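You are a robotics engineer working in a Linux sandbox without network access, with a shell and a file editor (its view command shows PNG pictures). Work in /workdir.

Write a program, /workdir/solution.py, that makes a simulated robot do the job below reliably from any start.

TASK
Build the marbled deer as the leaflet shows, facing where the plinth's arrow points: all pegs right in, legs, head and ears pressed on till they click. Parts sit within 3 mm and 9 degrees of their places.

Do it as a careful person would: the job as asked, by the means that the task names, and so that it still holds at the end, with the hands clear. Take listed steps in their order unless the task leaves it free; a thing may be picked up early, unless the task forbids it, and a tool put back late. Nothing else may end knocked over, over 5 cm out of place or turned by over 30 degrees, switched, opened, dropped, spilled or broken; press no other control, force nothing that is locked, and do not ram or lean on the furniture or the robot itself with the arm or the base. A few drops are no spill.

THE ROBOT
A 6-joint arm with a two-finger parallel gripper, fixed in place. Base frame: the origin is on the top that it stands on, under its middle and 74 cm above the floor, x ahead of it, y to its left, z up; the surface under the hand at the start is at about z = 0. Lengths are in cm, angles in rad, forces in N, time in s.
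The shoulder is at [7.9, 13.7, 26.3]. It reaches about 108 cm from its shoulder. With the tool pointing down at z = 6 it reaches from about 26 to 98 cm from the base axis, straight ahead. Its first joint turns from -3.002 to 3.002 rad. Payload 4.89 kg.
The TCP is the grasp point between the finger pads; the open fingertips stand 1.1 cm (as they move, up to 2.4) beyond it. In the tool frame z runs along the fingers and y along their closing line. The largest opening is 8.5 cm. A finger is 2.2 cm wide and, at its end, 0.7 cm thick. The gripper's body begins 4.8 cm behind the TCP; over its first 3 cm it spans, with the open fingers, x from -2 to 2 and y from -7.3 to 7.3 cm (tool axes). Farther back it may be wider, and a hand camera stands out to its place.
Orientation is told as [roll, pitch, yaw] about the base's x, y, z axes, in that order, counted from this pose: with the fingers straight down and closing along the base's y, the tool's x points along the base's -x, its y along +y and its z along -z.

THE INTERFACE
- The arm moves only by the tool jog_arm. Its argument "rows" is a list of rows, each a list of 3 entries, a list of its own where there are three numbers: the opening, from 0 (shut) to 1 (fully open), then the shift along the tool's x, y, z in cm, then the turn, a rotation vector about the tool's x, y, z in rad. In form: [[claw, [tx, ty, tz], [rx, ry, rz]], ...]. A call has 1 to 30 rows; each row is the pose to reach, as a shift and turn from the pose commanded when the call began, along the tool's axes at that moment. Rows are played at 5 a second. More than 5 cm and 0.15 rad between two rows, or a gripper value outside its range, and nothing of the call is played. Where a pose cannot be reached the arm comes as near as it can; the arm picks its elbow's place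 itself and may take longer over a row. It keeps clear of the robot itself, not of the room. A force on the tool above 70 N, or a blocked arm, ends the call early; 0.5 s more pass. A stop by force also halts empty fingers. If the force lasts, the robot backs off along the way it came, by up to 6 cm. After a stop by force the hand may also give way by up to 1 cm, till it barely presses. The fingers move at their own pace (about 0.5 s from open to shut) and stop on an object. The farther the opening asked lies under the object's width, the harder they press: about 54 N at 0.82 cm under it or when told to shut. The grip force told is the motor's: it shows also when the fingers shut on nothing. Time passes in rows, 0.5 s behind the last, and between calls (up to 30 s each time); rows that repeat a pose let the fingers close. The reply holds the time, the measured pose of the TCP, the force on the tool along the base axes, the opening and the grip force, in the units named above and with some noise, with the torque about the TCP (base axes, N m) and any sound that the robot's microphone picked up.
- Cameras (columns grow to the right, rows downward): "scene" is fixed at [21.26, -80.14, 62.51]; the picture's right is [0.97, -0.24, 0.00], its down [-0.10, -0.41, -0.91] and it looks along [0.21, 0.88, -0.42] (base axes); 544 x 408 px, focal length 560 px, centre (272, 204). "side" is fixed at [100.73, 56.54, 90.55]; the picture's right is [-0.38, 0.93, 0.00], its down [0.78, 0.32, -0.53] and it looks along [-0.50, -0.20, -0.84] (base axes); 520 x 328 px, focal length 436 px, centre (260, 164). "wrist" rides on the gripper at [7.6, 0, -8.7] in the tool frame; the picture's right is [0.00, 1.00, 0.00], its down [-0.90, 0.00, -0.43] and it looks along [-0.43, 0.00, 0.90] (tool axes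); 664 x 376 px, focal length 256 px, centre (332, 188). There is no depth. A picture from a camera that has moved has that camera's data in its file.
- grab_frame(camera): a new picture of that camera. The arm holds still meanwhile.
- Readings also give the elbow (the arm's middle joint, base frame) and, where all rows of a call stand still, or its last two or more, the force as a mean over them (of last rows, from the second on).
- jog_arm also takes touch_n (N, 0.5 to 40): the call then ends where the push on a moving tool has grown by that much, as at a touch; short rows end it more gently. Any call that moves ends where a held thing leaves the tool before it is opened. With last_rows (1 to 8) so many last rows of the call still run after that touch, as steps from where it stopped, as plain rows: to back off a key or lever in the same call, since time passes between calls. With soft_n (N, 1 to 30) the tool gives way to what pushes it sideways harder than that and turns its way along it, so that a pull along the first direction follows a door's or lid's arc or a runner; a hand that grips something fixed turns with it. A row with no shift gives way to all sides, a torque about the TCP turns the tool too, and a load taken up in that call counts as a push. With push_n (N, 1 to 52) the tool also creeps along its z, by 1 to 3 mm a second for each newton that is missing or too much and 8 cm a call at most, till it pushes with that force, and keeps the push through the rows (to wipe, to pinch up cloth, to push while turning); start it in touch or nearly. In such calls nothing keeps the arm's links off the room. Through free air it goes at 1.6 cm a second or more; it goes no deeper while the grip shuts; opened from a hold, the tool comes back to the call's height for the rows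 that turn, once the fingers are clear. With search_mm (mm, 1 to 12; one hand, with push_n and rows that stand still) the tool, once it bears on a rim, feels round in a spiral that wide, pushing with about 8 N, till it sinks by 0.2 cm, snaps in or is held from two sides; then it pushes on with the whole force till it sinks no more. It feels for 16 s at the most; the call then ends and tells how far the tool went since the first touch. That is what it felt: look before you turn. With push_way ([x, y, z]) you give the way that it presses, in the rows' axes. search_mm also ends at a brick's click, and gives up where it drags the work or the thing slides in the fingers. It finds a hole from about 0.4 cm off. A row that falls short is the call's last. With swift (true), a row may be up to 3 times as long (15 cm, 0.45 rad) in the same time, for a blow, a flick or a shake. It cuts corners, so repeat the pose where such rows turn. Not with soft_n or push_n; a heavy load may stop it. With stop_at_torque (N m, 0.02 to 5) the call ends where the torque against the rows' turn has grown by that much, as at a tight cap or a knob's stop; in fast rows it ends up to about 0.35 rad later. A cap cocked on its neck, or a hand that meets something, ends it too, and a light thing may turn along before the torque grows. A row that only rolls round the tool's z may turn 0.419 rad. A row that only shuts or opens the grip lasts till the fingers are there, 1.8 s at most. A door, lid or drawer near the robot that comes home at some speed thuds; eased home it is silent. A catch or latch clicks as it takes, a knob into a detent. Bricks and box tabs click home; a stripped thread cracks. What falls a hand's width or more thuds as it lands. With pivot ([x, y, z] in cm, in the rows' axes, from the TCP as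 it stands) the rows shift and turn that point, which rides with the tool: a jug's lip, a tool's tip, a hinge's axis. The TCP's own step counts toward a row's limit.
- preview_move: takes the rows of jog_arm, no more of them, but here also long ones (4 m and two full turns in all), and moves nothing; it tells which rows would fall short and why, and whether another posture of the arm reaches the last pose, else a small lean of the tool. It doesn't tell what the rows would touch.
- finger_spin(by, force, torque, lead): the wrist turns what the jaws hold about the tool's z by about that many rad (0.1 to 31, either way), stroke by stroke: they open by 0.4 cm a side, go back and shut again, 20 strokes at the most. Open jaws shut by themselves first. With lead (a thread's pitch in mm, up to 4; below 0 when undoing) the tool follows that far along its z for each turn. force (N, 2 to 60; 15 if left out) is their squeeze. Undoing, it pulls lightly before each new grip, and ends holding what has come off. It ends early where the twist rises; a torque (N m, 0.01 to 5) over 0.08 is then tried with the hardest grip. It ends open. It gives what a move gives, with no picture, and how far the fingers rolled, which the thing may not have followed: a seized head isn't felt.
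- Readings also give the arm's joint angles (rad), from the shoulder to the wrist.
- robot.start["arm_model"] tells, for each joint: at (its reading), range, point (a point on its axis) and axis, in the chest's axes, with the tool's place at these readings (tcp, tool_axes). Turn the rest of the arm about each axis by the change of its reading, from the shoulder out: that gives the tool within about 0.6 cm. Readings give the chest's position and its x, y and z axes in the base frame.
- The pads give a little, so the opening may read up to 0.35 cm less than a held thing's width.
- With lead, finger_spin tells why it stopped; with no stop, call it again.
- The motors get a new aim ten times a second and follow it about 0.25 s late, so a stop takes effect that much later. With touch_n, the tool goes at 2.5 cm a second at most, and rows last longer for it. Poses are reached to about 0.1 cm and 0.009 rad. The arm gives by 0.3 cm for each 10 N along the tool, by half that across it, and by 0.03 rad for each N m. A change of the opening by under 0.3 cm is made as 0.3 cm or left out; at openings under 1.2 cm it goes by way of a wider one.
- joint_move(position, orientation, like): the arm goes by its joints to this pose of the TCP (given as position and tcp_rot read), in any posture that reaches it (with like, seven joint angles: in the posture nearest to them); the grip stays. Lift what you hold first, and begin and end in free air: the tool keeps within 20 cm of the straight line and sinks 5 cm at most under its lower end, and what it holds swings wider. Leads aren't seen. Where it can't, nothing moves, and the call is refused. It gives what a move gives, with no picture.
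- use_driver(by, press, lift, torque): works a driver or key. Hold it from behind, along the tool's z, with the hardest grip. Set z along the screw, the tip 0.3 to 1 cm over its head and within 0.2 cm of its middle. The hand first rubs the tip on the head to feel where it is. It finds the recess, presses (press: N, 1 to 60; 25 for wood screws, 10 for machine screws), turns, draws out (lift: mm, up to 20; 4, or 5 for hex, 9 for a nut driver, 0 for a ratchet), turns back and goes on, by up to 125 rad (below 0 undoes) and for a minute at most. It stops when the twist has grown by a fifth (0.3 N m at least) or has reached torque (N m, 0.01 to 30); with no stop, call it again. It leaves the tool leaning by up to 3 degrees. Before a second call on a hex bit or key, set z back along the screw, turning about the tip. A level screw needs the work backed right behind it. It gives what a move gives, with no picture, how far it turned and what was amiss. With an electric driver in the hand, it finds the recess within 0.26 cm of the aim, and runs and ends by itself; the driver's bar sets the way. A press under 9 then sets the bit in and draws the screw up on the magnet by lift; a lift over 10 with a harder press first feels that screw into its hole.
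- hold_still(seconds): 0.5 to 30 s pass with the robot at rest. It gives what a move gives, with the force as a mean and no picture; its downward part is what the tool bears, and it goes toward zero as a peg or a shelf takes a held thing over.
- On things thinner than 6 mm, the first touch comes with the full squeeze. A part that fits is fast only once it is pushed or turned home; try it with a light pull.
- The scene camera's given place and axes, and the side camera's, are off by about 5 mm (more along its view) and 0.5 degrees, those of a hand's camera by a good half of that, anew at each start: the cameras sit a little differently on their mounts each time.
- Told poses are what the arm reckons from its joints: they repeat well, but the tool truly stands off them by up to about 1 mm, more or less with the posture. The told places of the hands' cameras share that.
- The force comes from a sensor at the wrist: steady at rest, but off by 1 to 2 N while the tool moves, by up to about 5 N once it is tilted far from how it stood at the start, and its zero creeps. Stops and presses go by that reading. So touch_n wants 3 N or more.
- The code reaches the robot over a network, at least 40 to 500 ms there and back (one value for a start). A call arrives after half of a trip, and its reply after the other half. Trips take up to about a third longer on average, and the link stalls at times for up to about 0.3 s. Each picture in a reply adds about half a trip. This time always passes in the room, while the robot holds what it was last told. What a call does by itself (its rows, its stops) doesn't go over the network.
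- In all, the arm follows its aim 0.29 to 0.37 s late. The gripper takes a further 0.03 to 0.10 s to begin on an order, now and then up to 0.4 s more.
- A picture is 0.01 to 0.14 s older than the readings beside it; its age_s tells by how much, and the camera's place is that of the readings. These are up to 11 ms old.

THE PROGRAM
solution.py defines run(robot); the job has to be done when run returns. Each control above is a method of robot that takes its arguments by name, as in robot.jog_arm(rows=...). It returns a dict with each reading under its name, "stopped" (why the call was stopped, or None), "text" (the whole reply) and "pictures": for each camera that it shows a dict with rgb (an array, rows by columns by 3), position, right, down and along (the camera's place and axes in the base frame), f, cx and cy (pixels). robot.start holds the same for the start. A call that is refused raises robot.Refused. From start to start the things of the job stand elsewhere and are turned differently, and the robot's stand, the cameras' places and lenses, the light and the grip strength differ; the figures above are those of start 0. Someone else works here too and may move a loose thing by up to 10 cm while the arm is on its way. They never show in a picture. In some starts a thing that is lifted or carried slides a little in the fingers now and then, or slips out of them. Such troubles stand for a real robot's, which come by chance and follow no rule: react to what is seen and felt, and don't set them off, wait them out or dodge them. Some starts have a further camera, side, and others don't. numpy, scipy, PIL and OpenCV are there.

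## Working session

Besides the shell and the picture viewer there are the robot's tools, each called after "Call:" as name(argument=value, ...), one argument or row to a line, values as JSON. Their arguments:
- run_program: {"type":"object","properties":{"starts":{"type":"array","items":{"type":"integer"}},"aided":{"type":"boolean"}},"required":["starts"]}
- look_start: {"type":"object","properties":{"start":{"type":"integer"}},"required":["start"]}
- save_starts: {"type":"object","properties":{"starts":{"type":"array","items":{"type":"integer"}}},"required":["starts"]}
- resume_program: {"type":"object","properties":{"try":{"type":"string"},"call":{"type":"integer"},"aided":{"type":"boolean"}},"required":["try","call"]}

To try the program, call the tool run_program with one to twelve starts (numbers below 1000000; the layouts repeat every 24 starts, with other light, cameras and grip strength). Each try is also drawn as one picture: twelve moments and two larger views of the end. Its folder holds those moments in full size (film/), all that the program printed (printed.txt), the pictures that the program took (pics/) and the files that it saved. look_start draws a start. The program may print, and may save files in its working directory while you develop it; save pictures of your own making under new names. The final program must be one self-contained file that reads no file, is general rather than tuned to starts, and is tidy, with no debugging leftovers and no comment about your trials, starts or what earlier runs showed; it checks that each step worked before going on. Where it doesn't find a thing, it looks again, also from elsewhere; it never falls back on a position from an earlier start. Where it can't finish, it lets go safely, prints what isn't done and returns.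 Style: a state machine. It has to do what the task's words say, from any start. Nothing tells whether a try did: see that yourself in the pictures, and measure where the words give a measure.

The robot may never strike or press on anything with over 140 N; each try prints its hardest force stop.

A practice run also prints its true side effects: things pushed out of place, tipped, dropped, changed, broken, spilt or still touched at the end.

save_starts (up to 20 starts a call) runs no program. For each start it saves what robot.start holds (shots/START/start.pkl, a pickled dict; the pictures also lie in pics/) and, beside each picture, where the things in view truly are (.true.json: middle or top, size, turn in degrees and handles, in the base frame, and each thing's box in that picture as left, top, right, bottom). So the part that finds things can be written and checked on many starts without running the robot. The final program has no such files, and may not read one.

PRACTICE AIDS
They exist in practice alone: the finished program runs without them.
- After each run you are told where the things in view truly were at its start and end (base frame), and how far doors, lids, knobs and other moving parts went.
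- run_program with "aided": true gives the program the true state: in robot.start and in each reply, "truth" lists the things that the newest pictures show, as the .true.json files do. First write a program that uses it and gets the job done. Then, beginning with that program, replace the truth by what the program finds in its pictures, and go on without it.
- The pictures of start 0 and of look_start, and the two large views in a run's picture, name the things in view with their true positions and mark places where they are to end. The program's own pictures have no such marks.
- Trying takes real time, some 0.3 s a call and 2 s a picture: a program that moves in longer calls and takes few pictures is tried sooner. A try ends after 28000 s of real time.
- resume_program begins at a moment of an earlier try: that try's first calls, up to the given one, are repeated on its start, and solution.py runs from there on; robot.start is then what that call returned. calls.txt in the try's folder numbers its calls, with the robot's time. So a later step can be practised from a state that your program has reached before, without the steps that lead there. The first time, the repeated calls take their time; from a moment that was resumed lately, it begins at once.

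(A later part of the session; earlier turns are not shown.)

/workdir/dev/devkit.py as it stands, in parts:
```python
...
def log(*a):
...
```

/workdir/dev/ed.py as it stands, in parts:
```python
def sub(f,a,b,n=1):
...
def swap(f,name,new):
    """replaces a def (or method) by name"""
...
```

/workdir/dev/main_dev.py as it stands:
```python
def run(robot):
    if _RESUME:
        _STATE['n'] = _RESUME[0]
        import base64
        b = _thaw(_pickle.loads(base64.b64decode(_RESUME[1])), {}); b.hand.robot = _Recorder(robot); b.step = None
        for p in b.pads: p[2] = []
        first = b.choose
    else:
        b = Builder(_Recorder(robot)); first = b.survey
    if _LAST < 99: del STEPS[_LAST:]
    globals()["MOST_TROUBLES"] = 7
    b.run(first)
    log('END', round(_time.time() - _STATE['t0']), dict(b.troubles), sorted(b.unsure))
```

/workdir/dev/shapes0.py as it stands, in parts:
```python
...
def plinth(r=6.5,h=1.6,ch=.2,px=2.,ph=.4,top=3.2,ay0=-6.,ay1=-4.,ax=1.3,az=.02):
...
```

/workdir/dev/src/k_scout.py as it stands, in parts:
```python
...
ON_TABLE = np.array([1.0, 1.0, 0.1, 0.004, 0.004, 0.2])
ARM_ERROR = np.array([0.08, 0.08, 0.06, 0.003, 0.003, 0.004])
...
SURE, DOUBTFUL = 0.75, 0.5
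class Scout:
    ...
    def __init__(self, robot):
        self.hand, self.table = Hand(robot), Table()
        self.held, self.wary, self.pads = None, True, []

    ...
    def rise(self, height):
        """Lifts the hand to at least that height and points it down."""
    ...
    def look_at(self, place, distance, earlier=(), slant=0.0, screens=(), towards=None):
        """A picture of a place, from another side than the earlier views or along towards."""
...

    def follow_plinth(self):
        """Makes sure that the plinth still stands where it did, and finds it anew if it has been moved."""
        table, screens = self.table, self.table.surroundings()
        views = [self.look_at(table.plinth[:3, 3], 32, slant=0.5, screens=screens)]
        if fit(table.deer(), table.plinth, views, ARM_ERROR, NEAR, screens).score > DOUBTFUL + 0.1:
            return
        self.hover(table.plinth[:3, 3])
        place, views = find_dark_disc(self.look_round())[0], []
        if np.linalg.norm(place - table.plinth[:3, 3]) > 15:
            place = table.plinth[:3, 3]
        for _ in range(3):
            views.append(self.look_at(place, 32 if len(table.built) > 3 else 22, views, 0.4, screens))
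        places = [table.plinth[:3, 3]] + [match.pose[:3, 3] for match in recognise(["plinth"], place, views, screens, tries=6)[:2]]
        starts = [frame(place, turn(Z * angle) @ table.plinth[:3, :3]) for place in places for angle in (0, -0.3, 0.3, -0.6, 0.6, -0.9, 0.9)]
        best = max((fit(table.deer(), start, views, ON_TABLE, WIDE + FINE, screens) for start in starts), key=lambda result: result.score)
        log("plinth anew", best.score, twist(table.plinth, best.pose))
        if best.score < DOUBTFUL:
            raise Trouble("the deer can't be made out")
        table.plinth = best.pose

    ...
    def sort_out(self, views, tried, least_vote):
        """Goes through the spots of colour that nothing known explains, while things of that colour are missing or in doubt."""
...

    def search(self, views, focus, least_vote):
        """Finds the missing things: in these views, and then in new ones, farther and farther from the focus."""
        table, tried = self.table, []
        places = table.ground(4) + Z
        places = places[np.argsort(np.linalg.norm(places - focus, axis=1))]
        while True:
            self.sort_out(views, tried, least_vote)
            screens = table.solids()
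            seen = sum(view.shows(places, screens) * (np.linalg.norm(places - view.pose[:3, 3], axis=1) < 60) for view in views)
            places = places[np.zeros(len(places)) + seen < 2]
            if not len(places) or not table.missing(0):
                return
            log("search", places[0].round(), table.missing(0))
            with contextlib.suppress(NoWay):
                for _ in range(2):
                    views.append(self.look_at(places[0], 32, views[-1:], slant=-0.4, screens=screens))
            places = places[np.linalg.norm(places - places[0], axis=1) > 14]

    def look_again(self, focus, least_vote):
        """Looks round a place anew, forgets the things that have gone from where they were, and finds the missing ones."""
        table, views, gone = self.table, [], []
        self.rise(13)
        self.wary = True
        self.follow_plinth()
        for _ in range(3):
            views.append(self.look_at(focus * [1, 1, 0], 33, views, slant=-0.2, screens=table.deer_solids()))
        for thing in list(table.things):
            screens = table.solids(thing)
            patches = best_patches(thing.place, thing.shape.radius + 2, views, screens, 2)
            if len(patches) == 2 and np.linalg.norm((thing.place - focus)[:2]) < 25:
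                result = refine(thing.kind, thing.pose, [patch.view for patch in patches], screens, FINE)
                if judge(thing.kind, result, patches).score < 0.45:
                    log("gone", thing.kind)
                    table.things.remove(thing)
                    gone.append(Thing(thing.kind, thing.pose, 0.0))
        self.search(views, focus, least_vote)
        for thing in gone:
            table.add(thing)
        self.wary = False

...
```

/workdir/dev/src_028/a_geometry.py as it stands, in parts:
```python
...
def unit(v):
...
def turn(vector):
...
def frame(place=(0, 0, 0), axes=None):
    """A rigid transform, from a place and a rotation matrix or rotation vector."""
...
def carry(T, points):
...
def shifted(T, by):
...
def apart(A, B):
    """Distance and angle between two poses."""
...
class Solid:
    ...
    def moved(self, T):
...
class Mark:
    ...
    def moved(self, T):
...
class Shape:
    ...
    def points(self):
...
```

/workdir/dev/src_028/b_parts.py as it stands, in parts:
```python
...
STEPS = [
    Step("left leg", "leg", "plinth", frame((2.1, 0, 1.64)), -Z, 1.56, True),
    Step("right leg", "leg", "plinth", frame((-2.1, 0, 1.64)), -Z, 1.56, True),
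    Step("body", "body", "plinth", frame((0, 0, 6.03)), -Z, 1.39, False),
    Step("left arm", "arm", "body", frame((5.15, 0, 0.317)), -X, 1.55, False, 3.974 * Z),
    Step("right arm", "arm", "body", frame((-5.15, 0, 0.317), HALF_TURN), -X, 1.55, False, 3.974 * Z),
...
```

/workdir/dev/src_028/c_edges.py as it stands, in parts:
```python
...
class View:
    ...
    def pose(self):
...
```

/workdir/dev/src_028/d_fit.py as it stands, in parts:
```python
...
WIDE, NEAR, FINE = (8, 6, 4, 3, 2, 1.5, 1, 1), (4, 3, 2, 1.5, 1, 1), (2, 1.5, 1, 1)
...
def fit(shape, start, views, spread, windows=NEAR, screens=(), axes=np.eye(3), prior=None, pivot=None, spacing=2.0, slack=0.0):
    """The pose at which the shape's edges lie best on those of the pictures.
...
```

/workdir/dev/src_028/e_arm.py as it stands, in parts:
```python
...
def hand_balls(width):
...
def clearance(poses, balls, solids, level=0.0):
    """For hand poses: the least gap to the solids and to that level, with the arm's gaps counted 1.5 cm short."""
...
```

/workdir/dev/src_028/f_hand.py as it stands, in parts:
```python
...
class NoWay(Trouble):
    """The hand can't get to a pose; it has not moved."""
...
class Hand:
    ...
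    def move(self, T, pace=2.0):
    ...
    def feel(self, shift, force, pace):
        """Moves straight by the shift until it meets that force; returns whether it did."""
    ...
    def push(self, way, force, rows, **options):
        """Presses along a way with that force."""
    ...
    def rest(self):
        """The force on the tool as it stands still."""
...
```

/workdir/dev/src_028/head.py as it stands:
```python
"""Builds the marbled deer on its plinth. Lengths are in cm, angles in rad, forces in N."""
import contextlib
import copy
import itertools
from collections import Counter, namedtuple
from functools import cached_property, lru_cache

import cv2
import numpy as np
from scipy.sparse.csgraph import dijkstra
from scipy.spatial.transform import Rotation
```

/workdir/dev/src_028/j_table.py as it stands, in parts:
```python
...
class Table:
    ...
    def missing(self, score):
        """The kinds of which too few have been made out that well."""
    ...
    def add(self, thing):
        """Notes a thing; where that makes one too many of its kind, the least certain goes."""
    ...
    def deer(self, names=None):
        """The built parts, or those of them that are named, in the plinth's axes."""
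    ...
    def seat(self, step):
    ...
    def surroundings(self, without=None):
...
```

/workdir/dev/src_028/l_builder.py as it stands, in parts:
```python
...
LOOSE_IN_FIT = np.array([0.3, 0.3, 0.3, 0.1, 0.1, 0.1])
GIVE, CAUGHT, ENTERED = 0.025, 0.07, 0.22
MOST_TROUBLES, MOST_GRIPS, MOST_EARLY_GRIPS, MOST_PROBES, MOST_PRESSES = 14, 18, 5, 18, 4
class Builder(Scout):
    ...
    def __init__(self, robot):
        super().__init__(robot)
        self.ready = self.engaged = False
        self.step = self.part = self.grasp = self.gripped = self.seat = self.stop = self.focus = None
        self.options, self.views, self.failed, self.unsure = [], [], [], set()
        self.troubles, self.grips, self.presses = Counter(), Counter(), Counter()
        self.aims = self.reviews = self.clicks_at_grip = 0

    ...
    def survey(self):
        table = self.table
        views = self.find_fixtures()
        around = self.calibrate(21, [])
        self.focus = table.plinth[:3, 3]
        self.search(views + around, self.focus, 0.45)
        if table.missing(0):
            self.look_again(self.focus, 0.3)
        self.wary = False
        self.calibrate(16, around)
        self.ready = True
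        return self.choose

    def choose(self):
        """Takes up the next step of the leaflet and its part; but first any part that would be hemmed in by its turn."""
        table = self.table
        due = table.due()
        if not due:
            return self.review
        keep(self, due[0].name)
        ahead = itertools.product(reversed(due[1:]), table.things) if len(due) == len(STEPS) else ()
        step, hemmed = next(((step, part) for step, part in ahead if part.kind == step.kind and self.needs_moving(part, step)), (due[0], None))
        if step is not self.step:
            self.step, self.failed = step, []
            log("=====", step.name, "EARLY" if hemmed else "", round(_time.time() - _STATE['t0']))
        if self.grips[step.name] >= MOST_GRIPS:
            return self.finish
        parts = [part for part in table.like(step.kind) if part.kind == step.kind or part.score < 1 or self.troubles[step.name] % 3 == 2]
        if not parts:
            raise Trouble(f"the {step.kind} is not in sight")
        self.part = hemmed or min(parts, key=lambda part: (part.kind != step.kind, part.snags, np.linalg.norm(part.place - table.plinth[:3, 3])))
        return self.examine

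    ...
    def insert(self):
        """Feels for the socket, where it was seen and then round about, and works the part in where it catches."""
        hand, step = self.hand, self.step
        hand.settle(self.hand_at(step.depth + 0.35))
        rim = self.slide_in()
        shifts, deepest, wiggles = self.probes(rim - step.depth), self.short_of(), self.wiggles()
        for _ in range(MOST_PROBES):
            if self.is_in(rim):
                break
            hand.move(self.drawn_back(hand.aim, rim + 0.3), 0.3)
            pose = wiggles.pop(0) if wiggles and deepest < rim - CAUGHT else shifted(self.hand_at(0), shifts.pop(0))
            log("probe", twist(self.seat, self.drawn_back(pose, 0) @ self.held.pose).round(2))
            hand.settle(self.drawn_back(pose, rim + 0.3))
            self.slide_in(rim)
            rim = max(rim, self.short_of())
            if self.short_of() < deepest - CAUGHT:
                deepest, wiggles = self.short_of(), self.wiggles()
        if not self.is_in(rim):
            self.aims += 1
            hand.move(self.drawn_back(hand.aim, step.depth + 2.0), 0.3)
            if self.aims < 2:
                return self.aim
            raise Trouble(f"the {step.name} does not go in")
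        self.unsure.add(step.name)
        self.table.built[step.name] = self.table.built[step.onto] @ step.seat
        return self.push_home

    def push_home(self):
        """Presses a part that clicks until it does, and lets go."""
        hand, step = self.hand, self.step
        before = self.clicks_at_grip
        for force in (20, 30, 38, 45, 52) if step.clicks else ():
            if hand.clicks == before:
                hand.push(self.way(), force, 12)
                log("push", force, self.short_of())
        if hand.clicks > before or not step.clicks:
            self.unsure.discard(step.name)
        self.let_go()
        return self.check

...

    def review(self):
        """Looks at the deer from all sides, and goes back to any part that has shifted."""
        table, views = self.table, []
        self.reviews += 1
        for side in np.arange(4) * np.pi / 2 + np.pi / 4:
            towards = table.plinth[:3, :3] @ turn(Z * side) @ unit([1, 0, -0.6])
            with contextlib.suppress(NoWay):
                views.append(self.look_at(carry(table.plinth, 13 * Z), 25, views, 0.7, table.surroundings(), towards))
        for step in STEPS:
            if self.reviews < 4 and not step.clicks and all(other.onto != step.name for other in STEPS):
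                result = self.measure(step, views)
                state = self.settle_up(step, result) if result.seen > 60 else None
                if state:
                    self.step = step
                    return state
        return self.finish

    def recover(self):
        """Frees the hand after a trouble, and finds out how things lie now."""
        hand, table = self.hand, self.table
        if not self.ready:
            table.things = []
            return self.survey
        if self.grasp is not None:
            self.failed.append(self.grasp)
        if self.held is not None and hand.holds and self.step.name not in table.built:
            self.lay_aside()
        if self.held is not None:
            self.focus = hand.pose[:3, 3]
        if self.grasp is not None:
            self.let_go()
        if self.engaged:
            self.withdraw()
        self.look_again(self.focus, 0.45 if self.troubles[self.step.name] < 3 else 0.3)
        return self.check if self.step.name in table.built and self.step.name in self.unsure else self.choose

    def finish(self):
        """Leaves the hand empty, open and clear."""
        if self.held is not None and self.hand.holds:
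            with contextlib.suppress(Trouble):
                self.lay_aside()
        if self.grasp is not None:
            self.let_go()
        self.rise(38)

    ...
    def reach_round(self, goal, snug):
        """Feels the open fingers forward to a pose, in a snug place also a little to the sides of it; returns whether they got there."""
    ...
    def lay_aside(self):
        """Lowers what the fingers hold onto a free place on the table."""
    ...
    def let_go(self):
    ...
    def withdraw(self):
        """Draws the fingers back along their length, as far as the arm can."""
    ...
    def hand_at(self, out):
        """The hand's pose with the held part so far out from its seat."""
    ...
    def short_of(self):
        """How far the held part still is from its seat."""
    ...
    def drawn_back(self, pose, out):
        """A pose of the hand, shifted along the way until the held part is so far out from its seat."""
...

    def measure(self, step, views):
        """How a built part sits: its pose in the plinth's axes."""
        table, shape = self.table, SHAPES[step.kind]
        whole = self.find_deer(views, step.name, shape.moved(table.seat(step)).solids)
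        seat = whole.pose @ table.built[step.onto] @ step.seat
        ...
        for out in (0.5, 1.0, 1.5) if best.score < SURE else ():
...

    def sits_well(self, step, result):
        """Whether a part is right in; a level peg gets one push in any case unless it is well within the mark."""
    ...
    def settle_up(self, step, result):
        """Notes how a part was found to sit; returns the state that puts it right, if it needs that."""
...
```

```bash
cd /workdir; awk -F'[][]' '$2>=0' runs/028_start143/log.txt | grep -n -A60 "===== muzzle" | grep -E "touch|CHECK|TROUBLE|poked|probe|grasp |=====" | cut -c1-170 | head -50; echo; for r in runs/028_* runs/027_*; do echo $r; awk '/=====/{s=$3" "$4} /touch [0-9]/{ if (s ~ /arm|tail|muzzle/) print "   ", s, $0}' $r/log.txt | cut -c1-90 | awk '{ if ($0 ~ /muzzle/) print }' | head -6; done
```

```text
412:[1252] ===== muzzle  2754
414-[1261] grasp 1.0 width 3.639 line [1. 0. 0.] along [ 0.   0.3 -0.9] lean 0.353
416-[1266] touched down -0.018
423-[1285] touch 3.5 1.1 [-0.13  -0.556  2.422]
424-[1288] touch 5 0.528 [ 0.692 -1.495  3.939]
425-[1291] touch 6.5 -0.134 [ 0.084 -1.894  5.214]
427-[1299] CHECK muzzle 0.151 149.0 [-0.002 -0.04  -0.07  -0.013  0.005  0.051] deer 0.763
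428-[1302] CHECK muzzle 0.103 244.0 [-0.002  0.004  0.     0.017  0.01   0.035] deer 0.757
429-[1305] CHECK muzzle 0.097 286.0 [ 0.007 -0.07   0.004 -0.03   0.     0.033] deer 0.793
430-[1305] TROUBLE check the muzzle is not in its place
439-[1343] grasp 1.1 width 3.639 line [-1. -0. -0.] along [ 0.  -0.2 -1. ] lean 0.173
441-[1347] touched down -0.023
449-[1386] grasp 1.0 width 3.639 line [-1. -0. -0.] along [ 0.   0.3 -0.9] lean 0.354
451-[1391] touched down -0.024
458-[1410] touch 3.5 1.116 [-0.366 -0.413  1.575]
459-[1413] touch 5 0.459 [ 0.006 -1.124  3.825]
460-[1416] touch 6.5 -0.162 [ 0.124 -2.04   5.018]
462-[1423] CHECK muzzle 0.063 166.0 [-0.013  0.089 -0.021  0.054  0.007  0.009] deer 0.84
463-[1427] CHECK muzzle 0.074 240.0 [ 0.015  0.113 -0.111  0.023  0.013 -0.007] deer 0.844
464-[1430] CHECK muzzle 0.079 286.0 [-0.003 -0.006 -0.033  0.001  0.017 -0.051] deer 0.833
465-[1430] TROUBLE check the muzzle is not in its place
472-[1464] grasp 1.2 width 3.639 line [-1. -0. -0.] along [ 0.  -0.8  0.6] lean 0.537

runs/028_start134
    muzzle 1834 [760] touch 3.5 -0.214 [ 1.069 -1.128  1.322]
runs/028_start135
    muzzle 2114 [798] touch 3.5 -0.2 [-0.559 -1.092  1.779]
runs/028_start136
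runs/028_start137
    muzzle 2140 [909] touch 3.5 1.145 [ 0.202 -0.167  0.078]
    muzzle 2140 [912] touch 5 -0.283 [ 0.923 -2.253  2.769]
runs/028_start138
    muzzle 1805 [783] touch 3.5 1.37 [ 0.34  -1.286  2.257]
    muzzle 1805 [786] touch 5 1.042 [ 0.239 -2.121  3.157]
    muzzle 1805 [789] touch 6.5 0.899 [-0.105 -2.251  2.949]
    muzzle 1805 [792] touch 8 -0.206 [ 0.483 -0.75   0.116]
runs/028_start139
    muzzle 1934 [805] touch 3.5 1.088 [-0.86  -1.176  2.56 ]
    muzzle 1934 [808] touch 5 0.797 [ 0.301 -1.362  3.835]
    muzzle 1934 [811] touch 6.5 0.591 [-0.376  0.263 -1.158]
    muzzle 1934 [814] touch 8 -0.152 [ 0.083 -0.638 -0.032]
runs/028_start140
    muzzle 2543 [1178] touch 3.5 -0.17 [-0.164  0.536 -0.777]
runs/028_start141
    muzzle 1911 [719] touch 3.5 1.043 [-0.133 -1.718  2.655]
    muzzle 1911 [722] touch 5 0.754 [-0.772 -1.396  3.375]
    muzzle 1911 [725] touch 6.5 0.633 [-0.599  0.327  0.82 ]
    muzzle 1911 [728] touch 8 -0.146 [-0.013 -0.231  0.611]
runs/028_start142
    muzzle 1688 [718] touch 3.5 1.305 [-0.297 -1.25   2.486]
    muzzle 1688 [721] touch 5 -0.221 [ 0.331 -1.751  2.657]
runs/028_start143
    muzzle 2754 [1285] touch 3.5 1.1 [-0.13  -0.556  2.422]
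    muzzle 2754 [1288] touch 5 0.528 [ 0.692 -1.495  3.939]
    muzzle 2754 [1291] touch 6.5 -0.134 [ 0.084 -1.894  5.214]
    muzzle 2754 [1410] touch 3.5 1.116 [-0.366 -0.413  1.575]
    muzzle 2754 [1413] touch 5 0.459 [ 0.006 -1.124  3.825]
    muzzle 2754 [1416] touch 6.5 -0.162 [ 0.124 -2.04   5.018]
runs/027_start122
    muzzle 1497 [788] touch 3.5 -0.262 [ 0.193 -0.994  0.633]
runs/027_start127
    muzzle 1519 [815] touch 3.5 -0.236 [ 0.182 -0.616  0.427]
runs/027_start130
    muzzle 1762 [1028] touch 3.5 -0.192 [-0.652 -1.338  1.433]
runs/027_start132
    muzzle 1869 [1012] touch 3.5 -0.155 [ 0.433 -0.419  0.183]
```

```bash
cd /workdir; cat > /tmp/e1.py <<'EOF'
from ed import *
sub('l','''            if hand.clicks == before:
                hand.push(''','''            if hand.clicks == before and self.short_of() > -SUNK:
                hand.push(''')
sub('l','GIVE, CAUGHT, ENTERED = 0.025, 0.07, 0.22','GIVE, CAUGHT, ENTERED, SUNK = 0.025, 0.07, 0.22, 0.45')
sub('l','''        due = table.due()
        if not due:
''','''        for step in STEPS:
            if step.name in table.built and step.name in self.unsure and self.presses[step.name] < MOST_PRESSES:
                self.step = step
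                return self.check
        due = table.due()
        if not due:
''')
swap('l','review','''
    def review(self):
        """Looks at the deer from all sides, and goes back to any part that has shifted."""
        self.reviews += 1
        views = self.look_round_deer()
        for step in STEPS:
            if self.reviews < 4 and self.may_come_off(step):
                result = self.measure(step, views)
                state = self.settle_up(step, result) if result.seen > 60 else None
                if state:
                    self.step = step
                    return state
        return self.finish
''')
swap('l','recover','''
    def recover(self):
        """Frees the hand after a trouble, and finds out how things are now, on the deer and on the table."""
        hand, step, table = self.hand, self.step, self.table
        if not self.ready:
            table.things = []
            return self.survey
        if self.grasp is not None:
            self.failed.append(self.grasp)
        if self.held is not None and step.name not in table.built:
            if hand.holds:
                self.lay_aside()
            elif step.onto in table.built and apart(hand.pose @ self.held.pose, table.seat(step))[0] < 5:
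                self.note_fitted()
        if self.held is not None:
            self.focus = hand.pose[:3, 3]
        if self.grasp is not None:
            self.let_go()
        if self.engaged:
            self.withdraw()
        self.rise(13)
        self.wary = True
        self.follow_plinth()
        self.take_stock()
        self.look_again(self.focus, 0.45 if self.troubles[step.name] < 3 else 0.3)
        return self.choose
''')
sub('l','''        self.unsure.add(step.name)
        self.table.built[step.name] = self.table.built[step.onto] @ step.seat
        return self.push_home''','''        self.note_fitted()
        return self.push_home''')
sub('l','''    def measure(self, step, views):''','''    def note_fitted(self):
        self.unsure.add(self.step.name)
        self.table.built[self.step.name] = self.table.built[self.step.onto] @ self.step.seat

    # ------------------------------------------------------------ judging the deer

    def may_come_off(self, step):
        """Whether nothing holds a step's part on the deer: neither a click nor a later part."""
        built = self.table.built
        covered = any(other.onto == step.name and other.name in built for other in STEPS) or step.kind == "collar" and "head" in built
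        return not covered and not (step.clicks and step.name in built and step.name not in self.unsure)

    def take_stock(self):
        """Finds out which parts have come off the deer, and which are on it after all."""
        table = self.table
        steps = [step for step in STEPS if self.grips[step.name] and step.onto in table.built and self.may_come_off(step)]
        views = self.look_round_deer() if steps else []
        for step in reversed(steps):
            result = self.measure(step, views)
            if step.name not in table.built:
                if result.score > DOUBTFUL + 0.15 and result.seen > 60 and not table.like_found(step):
                    table.built[step.name] = result.pose
                    self.unsure.add(step.name)
            elif result.score < DOUBTFUL if step.name in self.unsure else result.score < DOUBTFUL - 0.1 and result.seen > 60:
                del table.built[step.name]

    def measure(self, step, views):''')
EOF
echo
```

```text
(no output)
```

```bash
cd /workdir; cp -r dev/src dev/src_pre029; python3 - <<'EOF'
s=open('/tmp/e1.py').read()
a=s.index("    def take_stock(self):"); b=s.index("    def measure(self, step, views):''')")
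s=s[:a]+'''    def take_stock(self):
        """Finds out which parts have come off the deer, and which are on it after all."""
        table, views = self.table, self.look_round_deer()
        for step in [step for step in STEPS if self.grips[step.name] and step.onto in table.built and self.may_come_off(step)][::-1]:
            result = self.measure(step, views)
            if step.name not in table.built and result.score > DOUBTFUL + 0.15 and result.seen > 60:
                log("ON AFTER ALL", step.name)
                table.built[step.name] = result.pose
                self.unsure.add(step.name)
            elif result.score < DOUBTFUL if step.name in self.unsure else result.score < DOUBTFUL - 0.1 and result.seen > 60:
                log("NOT ON", step.name)
                table.built.pop(step.name, None)

'''+s[b:]
s+='''
sub('l',"""        if not self.sits_well(step, result):
            self.unsure.add(step.name)
""","""        if not self.sits_well(step, result):
            self.unsure.add(step.name)
        elif not step.clicks:
            self.unsure.discard(step.name)
""")
sub('k',"""        table, views, gone = self.table, [], []
        self.rise(13)
        self.wary = True
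        self.follow_plinth()
""","""        table, views, gone = self.table, [], []
""")
sub('k',"""    # ------------------------------------------------------------ the loose things
""","""    def look_round_deer(self):
        \\"\\"\\"Pictures of the deer from four sides; notes it if they show that the plinth has shifted.\\"\\"\\"
        table, views, screens = self.table, [], self.table.surroundings()
        middle = carry(table.plinth, Z * table.deer().points[:, 2].max() / 2)
        for side in np.arange(4) * np.pi / 2 + np.pi / 4:
            with contextlib.suppress(NoWay):
                views.append(self.look_at(middle, 25, views, 0.7, screens, table.plinth[:3, :3] @ turn(Z * side) @ unit([1, 0, -0.6])))
        if not views:
            raise NoWay("there is no way to look at the deer")
        result = fit(table.deer(), table.plinth, views, ON_TABLE, WIDE + FINE, screens)
        shift, angle = apart(table.plinth, result.pose)
        log("round deer", result.score, shift, angle)
        if result.score > DOUBTFUL + 0.1 and (shift > 0.2 or angle > 0.03):
            table.plinth = result.pose
        return views

    # ------------------------------------------------------------ the loose things
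""")
swap('l','slide_in',\'\'\'
    def slide_in(self, rim=None):
        """Feels the held part along its way, harder while it seems to go in; returns how far from the seat the socket's rim lies.

        A level peg that bears on its socket's floor tips the deer rather than sliding, so it is drawn out and put in higher.
        """
        hand, step, way = self.hand, self.step, self.way()
        free, start, near, level = hand.rest(), self.short_of(), 0.35 if step.clicks else 0.12, way[2] > -0.5
        forces = (3.5, 4.2, 5, 6.5, 8) if level else (4, 7, 10, 13)
        for force in forces:
            hand.feel(way * max((self.hand_at(-0.25) - hand.aim)[:3, 3] @ way, 0.1), force, 0.08)
            felt, short = hand.rest() - free, self.short_of()
            rim = rim or max(short, step.depth - 0.1)
            log("touch", force, short, felt @ self.seat[:3, :3])
            wedged = level and short < rim - 0.05 and felt[2] > (3.2 if short < near else 1.5) and force < forces[-1]
            if not wedged and (short < near or hand.clicks > self.clicks_at_grip or force > 4 and short > rim - 0.05):
                break
            if wedged:
                hand.move(self.drawn_back(hand.aim, start), 0.3)
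            hand.move(shifted(hand.aim, np.clip(GIVE * (felt - way * (felt @ way)), -0.1, 0.1)))
        return rim
\'\'\')
sub('b','frame((0, -3.97, 1.4))','frame((0, -3.97, 1.44))')
sub('l',"self.reach_round(goal, clearance(goal, hand_balls(hand.width), screens, -np.inf)[0] < 0.25)","self.reach_round(goal)")
sub('l',"def reach_round(self, goal, snug):","def reach_round(self, goal):")
sub('l',"to a pose, in a snug place also a little to the sides of it;","to a pose, or else a little to the sides of it;")
sub('l',"(0, 0.16, -0.16, 0.32, -0.32) if snug else (0,):","(0, 0.16, -0.16, 0.32, -0.32):")
'''
open('/tmp/e1.py','w').write(s)
EOF
PYTHONPATH=dev python3 /tmp/e1.py && diff -r dev/src_pre029 dev/src | head -230; grep -n "class Shape" -A32 dev/src/a_geometry.py
```

```text
diff -r dev/src_pre029/b_parts.py dev/src/b_parts.py
139c139
<     Step("muzzle", "muzzle", "head", frame((0, -3.97, 1.4)), Y, 1.55, False, 1.15 * Z),
---
>     Step("muzzle", "muzzle", "head", frame((0, -3.97, 1.44)), Y, 1.55, False, 1.15 * Z),
diff -r dev/src_pre029/k_scout.py dev/src/k_scout.py
174a175,190
>     def look_round_deer(self):
>         """Pictures of the deer from four sides; notes it if they show that the plinth has shifted."""
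>         table, views, screens = self.table, [], self.table.surroundings()
>         middle = carry(table.plinth, Z * table.deer().points[:, 2].max() / 2)
>         for side in np.arange(4) * np.pi / 2 + np.pi / 4:
>             with contextlib.suppress(NoWay):
>                 views.append(self.look_at(middle, 25, views, 0.7, screens, table.plinth[:3, :3] @ turn(Z * side) @ unit([1, 0, -0.6])))
>         if not views:
>             raise NoWay("there is no way to look at the deer")
>         result = fit(table.deer(), table.plinth, views, ON_TABLE, WIDE + FINE, screens)
>         shift, angle = apart(table.plinth, result.pose)
>         log("round deer", result.score, shift, angle)
>         if result.score > DOUBTFUL + 0.1 and (shift > 0.2 or angle > 0.03):
>             table.plinth = result.pose
>         return views
> 
236,238d251
<         self.rise(13)
<         self.wary = True
<         self.follow_plinth()
diff -r dev/src_pre029/l_builder.py dev/src/l_builder.py
9c9
< GIVE, CAUGHT, ENTERED = 0.025, 0.07, 0.22
---
> GIVE, CAUGHT, ENTERED, SUNK = 0.025, 0.07, 0.22, 0.45
54a55,58
>         for step in STEPS:
>             if step.name in table.built and step.name in self.unsure and self.presses[step.name] < MOST_PRESSES:
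>                 self.step = step
>                 return self.check
196,197c200
<         self.unsure.add(step.name)
<         self.table.built[step.name] = self.table.built[step.onto] @ step.seat
---
>         self.note_fitted()
205c208
<             if hand.clicks == before:
---
>             if hand.clicks == before and self.short_of() > -SUNK:
262d264
<         table, views = self.table, []
264,267c266
<         for side in np.arange(4) * np.pi / 2 + np.pi / 4:
<             towards = table.plinth[:3, :3] @ turn(Z * side) @ unit([1, 0, -0.6])
<             with contextlib.suppress(NoWay):
<                 views.append(self.look_at(carry(table.plinth, 13 * Z), 25, views, 0.7, table.surroundings(), towards))
---
>         views = self.look_round_deer()
269c268
<             if self.reviews < 4 and not step.clicks and all(other.onto != step.name for other in STEPS):
---
>             if self.reviews < 4 and self.may_come_off(step):
278,279c277,278
<         """Frees the hand after a trouble, and finds out how things lie now."""
<         hand, table = self.hand, self.table
---
>         """Frees the hand after a trouble, and finds out how things are now, on the deer and on the table."""
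>         hand, step, table = self.hand, self.step, self.table
285,286c284,288
<         if self.held is not None and hand.holds and self.step.name not in table.built:
<             self.lay_aside()
---
>         if self.held is not None and step.name not in table.built:
>             if hand.holds:
>                 self.lay_aside()
>             elif step.onto in table.built and apart(hand.pose @ self.held.pose, table.seat(step))[0] < 5:
>                 self.note_fitted()
293,294c295,300
<         self.look_again(self.focus, 0.45 if self.troubles[self.step.name] < 3 else 0.3)
<         return self.check if self.step.name in table.built and self.step.name in self.unsure else self.choose
---
>         self.rise(13)
>         self.wary = True
>         self.follow_plinth()
>         self.take_stock()
>         self.look_again(self.focus, 0.45 if self.troubles[step.name] < 3 else 0.3)
>         return self.choose
347c353
<         if not self.reach_round(goal, clearance(goal, hand_balls(hand.width), screens, -np.inf)[0] < 0.25):
---
>         if not self.reach_round(goal):
361,362c367,368
<     def reach_round(self, goal, snug):
<         """Feels the open fingers forward to a pose, in a snug place also a little to the sides of it; returns whether they got there."""
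---
>     def reach_round(self, goal):
>         """Feels the open fingers forward to a pose, or else a little to the sides of it; returns whether they got there."""
364c370
<         for aside in (0, 0.16, -0.16, 0.32, -0.32) if snug else (0,):
---
>         for aside in (0, 0.16, -0.16, 0.32, -0.32):
504c510,513
<         """Feels the held part along its way, harder while it seems to go in; returns how far from the seat the socket's rim lies."""
---
>         """Feels the held part along its way, harder while it seems to go in; returns how far from the seat the socket's rim lies.
> 
>         A level peg that bears on its socket's floor tips the deer rather than sliding, so it is drawn out and put in higher.
>         """
506,507c515,517
<         free, near = hand.rest(), 0.35 if step.clicks else 0.12
<         for force in (4, 7, 10, 13) if way[2] < -0.5 else (3.5, 5, 6.5, 8):
---
>         free, start, near, level = hand.rest(), self.short_of(), 0.35 if step.clicks else 0.12, way[2] > -0.5
>         forces = (3.5, 4.2, 5, 6.5, 8) if level else (4, 7, 10, 13)
>         for force in forces:
512c522,523
<             if short < near or hand.clicks > self.clicks_at_grip or force > 4 and short > rim - 0.05:
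---
>             wedged = level and short < rim - 0.05 and felt[2] > (3.2 if short < near else 1.5) and force < forces[-1]
>             if not wedged and (short < near or hand.clicks > self.clicks_at_grip or force > 4 and short > rim - 0.05):
514,515c525,527
<             aside = felt - way * (felt @ way)
<             hand.move(shifted(hand.aim, np.clip(GIVE * aside, -0.1, 0.1)))
---
>             if wedged:
>                 hand.move(self.drawn_back(hand.aim, start), 0.3)
>             hand.move(shifted(hand.aim, np.clip(GIVE * (felt - way * (felt @ way)), -0.1, 0.1)))
517a530,554
>     def note_fitted(self):
>         self.unsure.add(self.step.name)
>         self.table.built[self.step.name] = self.table.built[self.step.onto] @ self.step.seat
> 
>     # ------------------------------------------------------------ judging the deer
> 
>     def may_come_off(self, step):
>         """Whether nothing holds a step's part on the deer: neither a click nor a later part."""
>         built = self.table.built
>         covered = any(other.onto == step.name and other.name in built for other in STEPS) or step.kind == "collar" and "head" in built
>         return not covered and not (step.clicks and step.name in built and step.name not in self.unsure)
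> 
>     def take_stock(self):
>         """Finds out which parts have come off the deer, and which are on it after all."""
>         table, views = self.table, self.look_round_deer()
>         for step in [step for step in STEPS if self.grips[step.name] and step.onto in table.built and self.may_come_off(step)][::-1]:
>             result = self.measure(step, views)
>             if step.name not in table.built and result.score > DOUBTFUL + 0.15 and result.seen > 60:
>                 log("ON AFTER ALL", step.name)
>                 table.built[step.name] = result.pose
>                 self.unsure.add(step.name)
>             elif result.score < DOUBTFUL if step.name in self.unsure else result.score < DOUBTFUL - 0.1 and result.seen > 60:
>                 log("NOT ON", step.name)
>                 table.built.pop(step.name, None)
> 
549a587,588
>         elif not step.clicks:
>             self.unsure.discard(step.name)
175:class Shape:
176-    """Solids and marks that move as one."""
177-
178-    def __init__(self, solids=(), marks=()):
179-        self.solids, self.marks = list(solids), list(marks)
180-
181-    def __add__(self, other):
182-        return Shape(self.solids + other.solids, self.marks + other.marks)
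183-
184-    def moved(self, T):
185-        return Shape([s.moved(T) for s in self.solids], [m.moved(T) for m in self.marks])
186-
187-    @cached_property
188-    def points(self):
189-        return np.concatenate([s.points for s in self.solids])
190-
191-    @cached_property
192-    def middle(self):
193-        return (self.points.min(0) + self.points.max(0)) / 2
194-
195-    @cached_property
196-    def radius(self):
197-        return np.linalg.norm(self.points - self.middle, axis=1).max()
198-
199-
200-def first_hit(solids, eye, rays, grow=0.0):
201-    t = np.full(len(rays), np.inf)
202-    for solid in solids:
203-        t = np.minimum(t, solid.entry(eye, rays, grow))
204-    return t
```

```bash
cd /workdir; cat > /tmp/e2.py <<'EOF'
from ed import *
sub('k','self.held, self.wary, self.pads = None, True, []','self.held, self.wary, self.pads, self.unsure = None, True, [], set()')
sub('l','self.options, self.views, self.failed, self.unsure = [], [], [], set()','self.options, self.views, self.failed = [], [], []')
sub('k','''    def follow_plinth(self):''','''    def match_deer(self, start, views, spread, widths):
        """Fits the plinth and the parts that are surely on it to these views."""
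        table = self.table
        sure, doubted = ([name for name in table.built if (name in self.unsure) == doubt] for doubt in (False, True))
        return fit(table.deer(sure), start, views, spread, widths, table.surroundings() + table.deer(doubted).moved(start).solids)

    def follow_plinth(self):''')
sub('k','fit(table.deer(), table.plinth, views, ARM_ERROR, NEAR, screens).score','self.match_deer(table.plinth, views, ARM_ERROR, NEAR).score')
sub('k','fit(table.deer(), start, views, ON_TABLE, WIDE + FINE, screens) for start','self.match_deer(start, views, ON_TABLE, WIDE + FINE) for start')
sub('k','result = fit(table.deer(), table.plinth, views, ON_TABLE, WIDE + FINE, screens)','result = self.match_deer(table.plinth, views, ON_TABLE, WIDE + FINE)')
EOF
PYTHONPATH=dev python3 /tmp/e2.py; cat dev/src/d_fit.py | head -60; python3 dev/brief.py 028_start136; python3 dev/brief.py 028_start140;  ls runs/028_start136/k*; ls runs/028_start140/k*
```

```text
Fit = namedtuple("Fit", "pose score spread seen")
WIDE, NEAR, FINE = (8, 6, 4, 3, 2, 1.5, 1, 1), (4, 3, 2, 1.5, 1, 1), (2, 1.5, 1, 1)
EDGE_NOISE, VIEW_NOISE = 1.0, 0.015
MOUNT_ERROR = np.array([0.2, 0.2, 0.3, 0.004, 0.004, 0.004])


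def weights(offsets, sure, window):
    return sure / (1 + (offsets / (0.3 + 0.4 * window)) ** 2) ** 2 / EDGE_NOISE ** 2


def drop_unknowns(H, g, spreads):
    """Takes the last unknowns, which have these spreads about zero, out of normal equations."""
    n = len(g) - len(spreads)
    gain = H[:n, n:] @ np.linalg.inv(H[n:, n:] + np.diag(1 / np.square(spreads)))
    return H[:n, :n] - gain @ H[n:, :n], g[:n] - gain @ g[n:]


def fit(shape, start, views, spread, windows=NEAR, screens=(), axes=np.eye(3), prior=None, pivot=None, spacing=2.0, slack=0.0):
    """The pose at which the shape's edges lie best on those of the pictures.

    spread tells how far it may be from prior: three shifts of the pivot and three turns, along axes.
    The score is the share of the edges that the pictures bear out; slack is how far the shape itself may be off.
    """
    prior = start if prior is None else prior
    pivot = shape.middle if pivot is None else pivot
    T, hold = start, 1 / np.square(spread)
    for window in windows:
        centre = carry(T, pivot)
        H, g, hits, seen = np.zeros((7, 7)), np.zeros(7), 0.0, 0.0
        for view in views:
            edges = outline(shape, T, view, screens, spacing * (1.5 if window > 2 else 1))
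            if len(edges.points) < 4:
                continue
            world, pose = carry(T, edges.points), view.pose
            local = carry(inverse(pose), world)
            loose = np.maximum(slack * view.f / local[:, 2], 1)
            offsets, sure = find_edges(view, edges, max(window, loose.mean()))
            slope = pixel_gradient(view, local, edges.normals) @ pose[:3, :3].T
            swell = np.where(edges.crease, 0.0, 1.0)
            J = np.c_[slope @ axes, np.cross(world - centre, slope) @ axes, swell, slope]
            w = weights(offsets / loose, sure, window) / loose ** 2
            dH, dg = drop_unknowns(J.T @ (J * w[:, None]), J.T @ (w * offsets), [VIEW_NOISE if len(views) > 1 else 1e-4] * 3)
            H, g = H + dH, g + dg
            hits += (ramp(sure, 0.1, 0.4) * ramp(np.abs(offsets) / loose, 1.5, 0.7))[~edges.crease].sum()
            seen += swell.sum()
        H, g = drop_unknowns(H, g, [0.15])
        back = np.r_[(carry(prior, pivot) - centre) @ axes, Rotation.from_matrix(prior[:3, :3] @ T[:3, :3].T).as_rotvec() @ axes]
        H = H + np.diag(hold)
        change = np.linalg.solve(H, g + hold * back)
        R = turn(axes @ change[3:])
        T = frame(centre + axes @ change[:3] - R @ centre, R) @ T
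    return Fit(T, hits / max(seen, 1), np.sqrt(np.diag(np.linalg.inv(H))), seen)


def calibrate(camera, targets, windows):
    """Finds the camera's true place on the hand. targets: [shape, pose, views, spread of the pose]."""
    for window in windows:
        H = np.diag(1 / np.square(MOUNT_ERROR))
        g, back = H @ twist(camera.mount, camera.told), []
        for shape, T, views, spread in targets:
028_start136 | rearEARLY@91 | collarEARLY@125 [135 examine the collar can't be made out where it was] | lleg@149 | rleg@190 | body@232 | larm@274 | rarm@312 | tail@351 | collar@390 | head@433 | lear@495 stop? <528 stopped in row 3: the held thing left the tool; the commanded pose is now the me []> [528 insert the part slipped out of the fingers] [569 examine the right ear can't be made out where it was] [609 examine the left ear can't be made out where it was] [650 examine the left ear can't be made out where it was] [705 examine the left ear can't be made out where it was] [732 examine the left ear can't be made out where it was] [774 examine the left ear can't be made out where it was] | END 1908 {'collar': 1, 'left ear': 7} []
028_start140 | learEARLY@87 nudge@97 | lleg@112 <130 stopped in row 15: the held thing left the tool; the commanded pose is now the m []> [130 aim the part slipped out of the fingers] | rlegEARLY@148 | lleg@180 | rleg@224 <245 stopped in row 11: the held thing left the tool; the commanded pose is now the m []> [245 aim the part slipped out of the fingers] stop? | body@309 slid | larm@358 <376 stopped in row 7: the held thing left the tool; the commanded pose is now the me []> [376 aim the part slipped out of the fingers] gone antler | rarm@450 stop? | tail@531 [558 aim the tail can't be made out in the fingers] slid probes×1 | collar@637 | head@680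 | lear@743 stop? probes×2 | rear@804 slid [863 check the right ear is not in its place] stop? slid stop? <954 stopped in row 2: the held thing left the tool; the commanded pose is now the me ['he> [954 aim the part slipped out of the fingers] | lantler@1029 | rantler@1066 | muzzle@1104 stop? | END 2891 {'left leg': 1, 'right leg': 1, 'left arm': 1, 'tail': 1, 'right ear': 2} []
runs/028_start136/k0091_left_leg.pkl
runs/028_start136/k0125_left_leg.pkl
runs/028_start136/k0149_left_leg.pkl
runs/028_start136/k0190_right_leg.pkl
runs/028_start136/k0232_body.pkl
runs/028_start136/k0274_left_arm.pkl
runs/028_start136/k0312_right_arm.pkl
runs/028_start136/k0351_tail.pkl
runs/028_start136/k0390_collar.pkl
runs/028_start136/k0433_head.pkl
runs/028_start136/k0495_left_ear.pkl
runs/028_start136/k0558_left_ear.pkl
runs/028_start136/k0589_left_ear.pkl
runs/028_start136/k0631_left_ear.pkl
runs/028_start136/k0689_left_ear.pkl
runs/028_start136/k0721_left_ear.pkl
runs/028_start136/k0755_left_ear.pkl
runs/028_start140/k0087_left_leg.pkl
runs/028_start140/k0112_left_leg.pkl
runs/028_start140/k0148_left_leg.pkl
runs/028_start140/k0180_left_leg.pkl
runs/028_start140/k0224_right_leg.pkl
runs/028_start140/k0265_right_leg.pkl
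runs/028_start140/k0309_body.pkl
runs/028_start140/k0358_left_arm.pkl
runs/028_start140/k0411_left_arm.pkl
runs/028_start140/k0450_right_arm.pkl
runs/028_start140/k0531_tail.pkl
runs/028_start140/k0580_tail.pkl
runs/028_start140/k0637_collar.pkl
runs/028_start140/k0680_head.pkl
runs/028_start140/k0743_left_ear.pkl
runs/028_start140/k0804_right_ear.pkl
runs/028_start140/k0904_right_ear.pkl
runs/028_start140/k0987_right_ear.pkl
runs/028_start140/k1029_left_antler.pkl
runs/028_start140/k1066_right_antler.pkl
runs/028_start140/k1104_muzzle.pkl
```

```bash
cd /workdir; cat > /tmp/e3.py <<'EOF'
from ed import *
sub('k','''    def search(self, views, focus, least_vote):
        """Finds the missing things: in these views, and then in new ones, farther and farther from the focus."""''','''    def search(self, views, focus, thorough=False):
        """Finds the missing things, if thorough also those in doubt: in these views, then in new ones farther and farther from the focus."""''')
sub('k','''            self.sort_out(views, tried, least_vote)''','''            self.sort_out(views, tried, 0.3 if thorough else 0.45)''')
sub('k','''not table.missing(0):
                return''','''not table.missing(thorough * (DOUBTFUL + 0.15)):
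                return''')
sub('k','def look_again(self, focus, least_vote):','def look_again(self, focus, thorough):')
sub('k','self.search(views, focus, least_vote)','self.search(views, focus, thorough)')
sub('l','self.search(views + around, self.focus, 0.45)','self.search(views + around, self.focus)')
sub('l','''            self.look_again(self.focus, 0.3)''','''            self.look_again(self.focus, True)''')
sub('l','self.look_again(self.focus, 0.45 if self.troubles[step.name] < 3 else 0.3)','self.look_again(self.focus, self.troubles[step.name] >= 3)')
EOF
PYTHONPATH=dev python3 /tmp/e3.py; grep -n "look_again\|wary" dev/src/*.py; python3 dev/build.py dev runs/028_start136/k0495_left_ear.pkl; grep -n "^495\|^ *495" runs/028_start136/calls.txt | head -3
```

```text
dev/src/k_scout.py:15:        self.held, self.wary, self.pads, self.unsure = None, True, [], set()
dev/src/k_scout.py:24:        """What the hand has to keep clear of: while it is wary, a part may be anywhere on the table."""
dev/src/k_scout.py:25:        return self.table.solids() + [UNKNOWN_GROUND] * self.wary
dev/src/k_scout.py:255:    def look_again(self, focus, thorough):
dev/src/k_scout.py:272:        self.wary = False
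dev/src/l_builder.py:46:            self.look_again(self.focus, True)
dev/src/l_builder.py:47:        self.wary = False
dev/src/l_builder.py:296:        self.wary = True
dev/src/l_builder.py:299:        self.look_again(self.focus, self.troubles[step.name] >= 3)
2799 lines
495:495 1055.7 s grab_frame
```

Call:
resume_program(
  try="028_start136",
  call=495,
)

```text
start 136: the program ran to its end; ended at 1775 s after 339 calls; force stops 0; side effects: none; picture: runs/029_start136/film.png
truly, at the start (base frame, cm): deer plinth middle [37.8, -37.7, 1.6], turned -49.0 degrees; deer body middle [21.5, -30.4, 4.6], turned 137.0 degrees; bell collar middle [18.9, -12.5, 0.6], turned 59.0 degrees; deer antler middle [58.1, -48.3, 4.3], turned -45.0 degrees; deer arm middle [60.6, -39.5, 2.7], turned 56.0 degrees; deer antler middle [61.3, -51.5, 4.3], turned 135.0 degrees; deer arm middle [59.8, -71.1, 2.7], turned -97.0 degrees; deer muzzle middle [78.7, -49.7, 1.3], turned -10.0 degrees; deer tail middle [44.5, -27.9, 1.0], turned 175.0 degrees; deer leg middle [27.8, -53.7, 1.6], turned 164.0 degrees; deer leg middle [19.9, -45.1, 1.6], turned -19.0 degrees; deer head middle [31.1, -18.9, 3.4], turned 99.0 degrees; deer ear middle [51.6, -38.9, 0.5], turned 134.0 degrees; deer ear middle [68.1, -66.1, 0.5], turned 179.0 degrees; parts block middle [57.4, -52.2, 1.2], turned -45.0 degrees; leaflet middle [51.6, -12.0, 13.3], turned -38.0 degrees
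truly, at the end (base frame, cm): deer plinth middle [37.8, -37.7, 1.6], turned -49.0 degrees; deer body middle [37.7, -37.8, 10.6], turned -49.0 degrees; bell collar middle [37.4, -38.0, 13.2], turned -49.0 degrees; deer antler middle [39.0, -39.3, 22.6], turned -49.0 degrees; deer arm middle [40.8, -41.0, 8.9], turned -49.0 degrees; deer antler middle [36.4, -36.2, 22.6], turned 131.0 degrees; deer arm middle [34.9, -34.4, 8.9], turned 131.0 degrees; deer muzzle middle [35.2, -39.9, 16.1], turned -49.0 degrees; deer tail middle [40.2, -35.6, 8.1], turned -48.0 degrees; deer leg middle [38.8, -39.6, 4.5], turned -48.0 degrees; deer leg middle [36.0, -36.5, 4.5], turned -49.0 degrees; deer head middle [37.8, -37.7, 16.9], turned -49.0 degrees; deer ear middle [35.0, -34.5, 21.2], turned -51.0 degrees; deer ear middle [40.5, -41.0, 21.2], turned -51.0 degrees; leaflet middle [51.6, -12.0, 13.3], turned -38.0 degrees
right ear: the fingers did not close on the right ear as they should
The deer is built.
```

```bash
cd /workdir; python3 dev/brief.py 029; grep -E "round deer|ON AFTER|NOT ON|CHECK|touch [0-9]|push |TROUBLE|in hand" runs/029*/log.txt | cut -c1-150
```

```text
029_start136 | lear@495 stop? slid probes×4 | rear@572 [589 pick the fingers did not close on the right ear as they should] gone right ear stop? probes×1 | lantler@694 | rantler@730 | muzzle@774 | END 1365 {'collar': 1, 'right ear': 1} []
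[514] in hand 0.676 0.876 0.188 [-0.05 -0.01 -0.03  0.01  0.    0.02] [-0.1   0.02 -0.03  0.01  0.    0.04]
[521] in hand 0.822 0.829 0.001 [0.01 0.02 0.01 0.01 0.   0.01] [-0.    0.02  0.03  0.01  0.01  0.01]
[525] in hand 0.58 0.633 0.049 [0.01 0.02 0.01 0.   0.01 0.01] [-0.    0.02  0.03  0.01  0.01  0.01]
[530] touch 4 1.156 [-0.274  0.341  0.469]
[533] touch 7 1.136 [-0.218 -0.034 -0.08 ]
[538] touch 4 1.135 [ 0.095 -0.281  0.961]
[541] touch 7 1.136 [ 0.101 -0.259  0.931]
[546] touch 4 1.135 [-0.073  0.312  1.129]
[549] touch 7 1.125 [0.009 0.632 1.857]
[554] touch 4 1.136 [ 0.042 -0.341  0.801]
[557] touch 7 1.136 [-0.047 -0.276  0.801]
[563] touch 4 0.086 [0.186 0.002 1.37 ]
[564] push 20 -0.094
[565] push 30 -0.334
[572] CHECK left ear 0.902 164.0 [ 0.179  0.02  -0.096 -0.     0.023  0.005] deer 0.752
[589] TROUBLE pick the fingers did not close on the right ear as they should
[614] round deer 0.826 0.025 0.007
[614] CHECK right ear 0.112 294.0 [ 0.004  0.015 -0.003 -0.002  0.002 -0.005] deer 0.831
[614] NOT ON right ear
[614] CHECK tail 0.902 99.0 [ 0.014 -0.058 -0.205 -0.086 -0.026  0.018] deer 0.826
[614] CHECK right arm 0.897 196.0 [-0.124 -0.    -0.207  0.004  0.066  0.001] deer 0.829
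[614] CHECK left arm 0.92 193.0 [-0.101  0.074 -0.156 -0.014  0.051  0.038] deer 0.822
[645] in hand 0.931 0.936 -0.0 [ 0.    0.03 -0.    0.03 -0.01  0.02] [-0.01  0.03  0.01  0.03 -0.02  0.03]
[652] in hand 0.9 0.891 -0.015 [ 0.01  0.03  0.01  0.03 -0.01  0.03] [-0.    0.02  0.03  0.03 -0.02  0.03]
[655] in hand 0.904 0.929 0.022 [ 0.01  0.03  0.01  0.03 -0.01  0.03] [-0.01  0.03  0.03  0.04 -0.02  0.03]
[659] touch 4 1.12 [0.249 0.434 0.488]
[662] touch 7 1.042 [0.101 0.396 0.275]
[665] touch 10 1.002 [ 0.079 -0.005  1.122]
[668] touch 13 0.991 [-0.329  0.079  3.864]
[675] touch 4 0.999 [0.291 0.13  1.038]
[678] touch 7 0.988 [0.34  0.046 1.599]
[681] touch 10 1.01 [-0.724  0.002  1.733]
[684] touch 13 -0.084 [-3.015  0.737  8.852]
[685] push 20 -0.185
[686] push 30 -0.408
[694] CHECK right ear 0.824 161.0 [-0.065  0.029 -0.091 -0.001 -0.012 -0.035] deer 0.771
[710] in hand 0.68 0.727 0.044 [-0.02  0.   -0.01 -0.   -0.01  0.  ] [-0.08  0.02 -0.03 -0.   -0.   -0.02]
[716] in hand 0.662 0.61 -0.051 [-0.02 -0.01 -0.02 -0.01 -0.02 -0.02] [-0.04  0.01 -0.04 -0.   -0.01 -0.01]
[719] in hand 0.623 0.649 0.019 [-0.02  0.01 -0.01 -0.   -0.01  0.01] [-0.06  0.02 -0.03  0.   -0.01  0.01]
[723] touch 4 -0.062 [ 0.247 -0.205  0.279]
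[730] CHECK left antler 0.773 211.0 [-0.068 -0.044 -0.048  0.002 -0.006 -0.002] deer 0.776
[754] in hand 0.79 0.818 0.025 [-0.01  0.01 -0.01 -0.   -0.01 -0.  ] [ 0.01  0.01 -0.04 -0.   -0.02 -0.01]
[760] in hand 0.684 0.703 0.024 [-0.01  0.01 -0.01 -0.   -0.01  0.01] [-0.01  0.02 -0.02 -0.   -0.02  0.01]
[763] in hand 0.711 0.687 -0.042 [-0.01  0.01 -0.   -0.   -0.01  0.  ] [-0.02  0.02 -0.    0.   -0.03  0.01]
[767] touch 4 -0.055 [ 0.097 -0.094  0.449]
[774] CHECK right antler 0.777 204.0 [ 0.015 -0.002 -0.093  0.001 -0.001 -0.008] deer 0.749
[794] in hand 0.897 0.896 -0.004 [-0.04  0.02 -0.03 -0.   -0.    0.  ] [-0.04  0.02 -0.04 -0.   -0.01  0.  ]
[800] in hand 0.915 0.913 -0.01 [-0.03  0.01 -0.02  0.   -0.01  0.01] [-0.05  0.01 -0.02  0.   -0.06  0.01]
[804] in hand 0.792 0.811 0.007 [-0.04  0.01 -0.02  0.   -0.01  0.01] [-0.08  0.02  0.01  0.   -0.05  0.  ]
[809] touch 3.5 -0.22 [-0.17  -0.262  0.39 ]
[817] CHECK muzzle 0.959 147.0 [-0.062 -0.008 -0.189  0.002 -0.006 -0.002] deer 0.759
[832] round deer 0.793 0.03 0.006
[832] CHECK left arm 0.939 190.0 [-0.078  0.061 -0.15  -0.013  0.051  0.022] deer 0.789
[832] CHECK right arm 0.91 185.0 [-0.136  0.004 -0.218  0.009  0.063 -0.043] deer 0.796
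[832] CHECK tail 0.88 85.0 [ 0.018 -0.01  -0.236 -0.057 -0.005  0.016] deer 0.8
[832] CHECK left antler 0.844 325.0 [-0.013 -0.024 -0.056  0.005 -0.007 -0.012] deer 0.797
[832] CHECK right antler 0.894 332.0 [ 0.032  0.02  -0.073 -0.001 -0.    -0.025] deer 0.795
[832] CHECK muzzle 0.876 129.0 [-0.086  0.011 -0.189  0.01   0.025  0.003] deer 0.8
```

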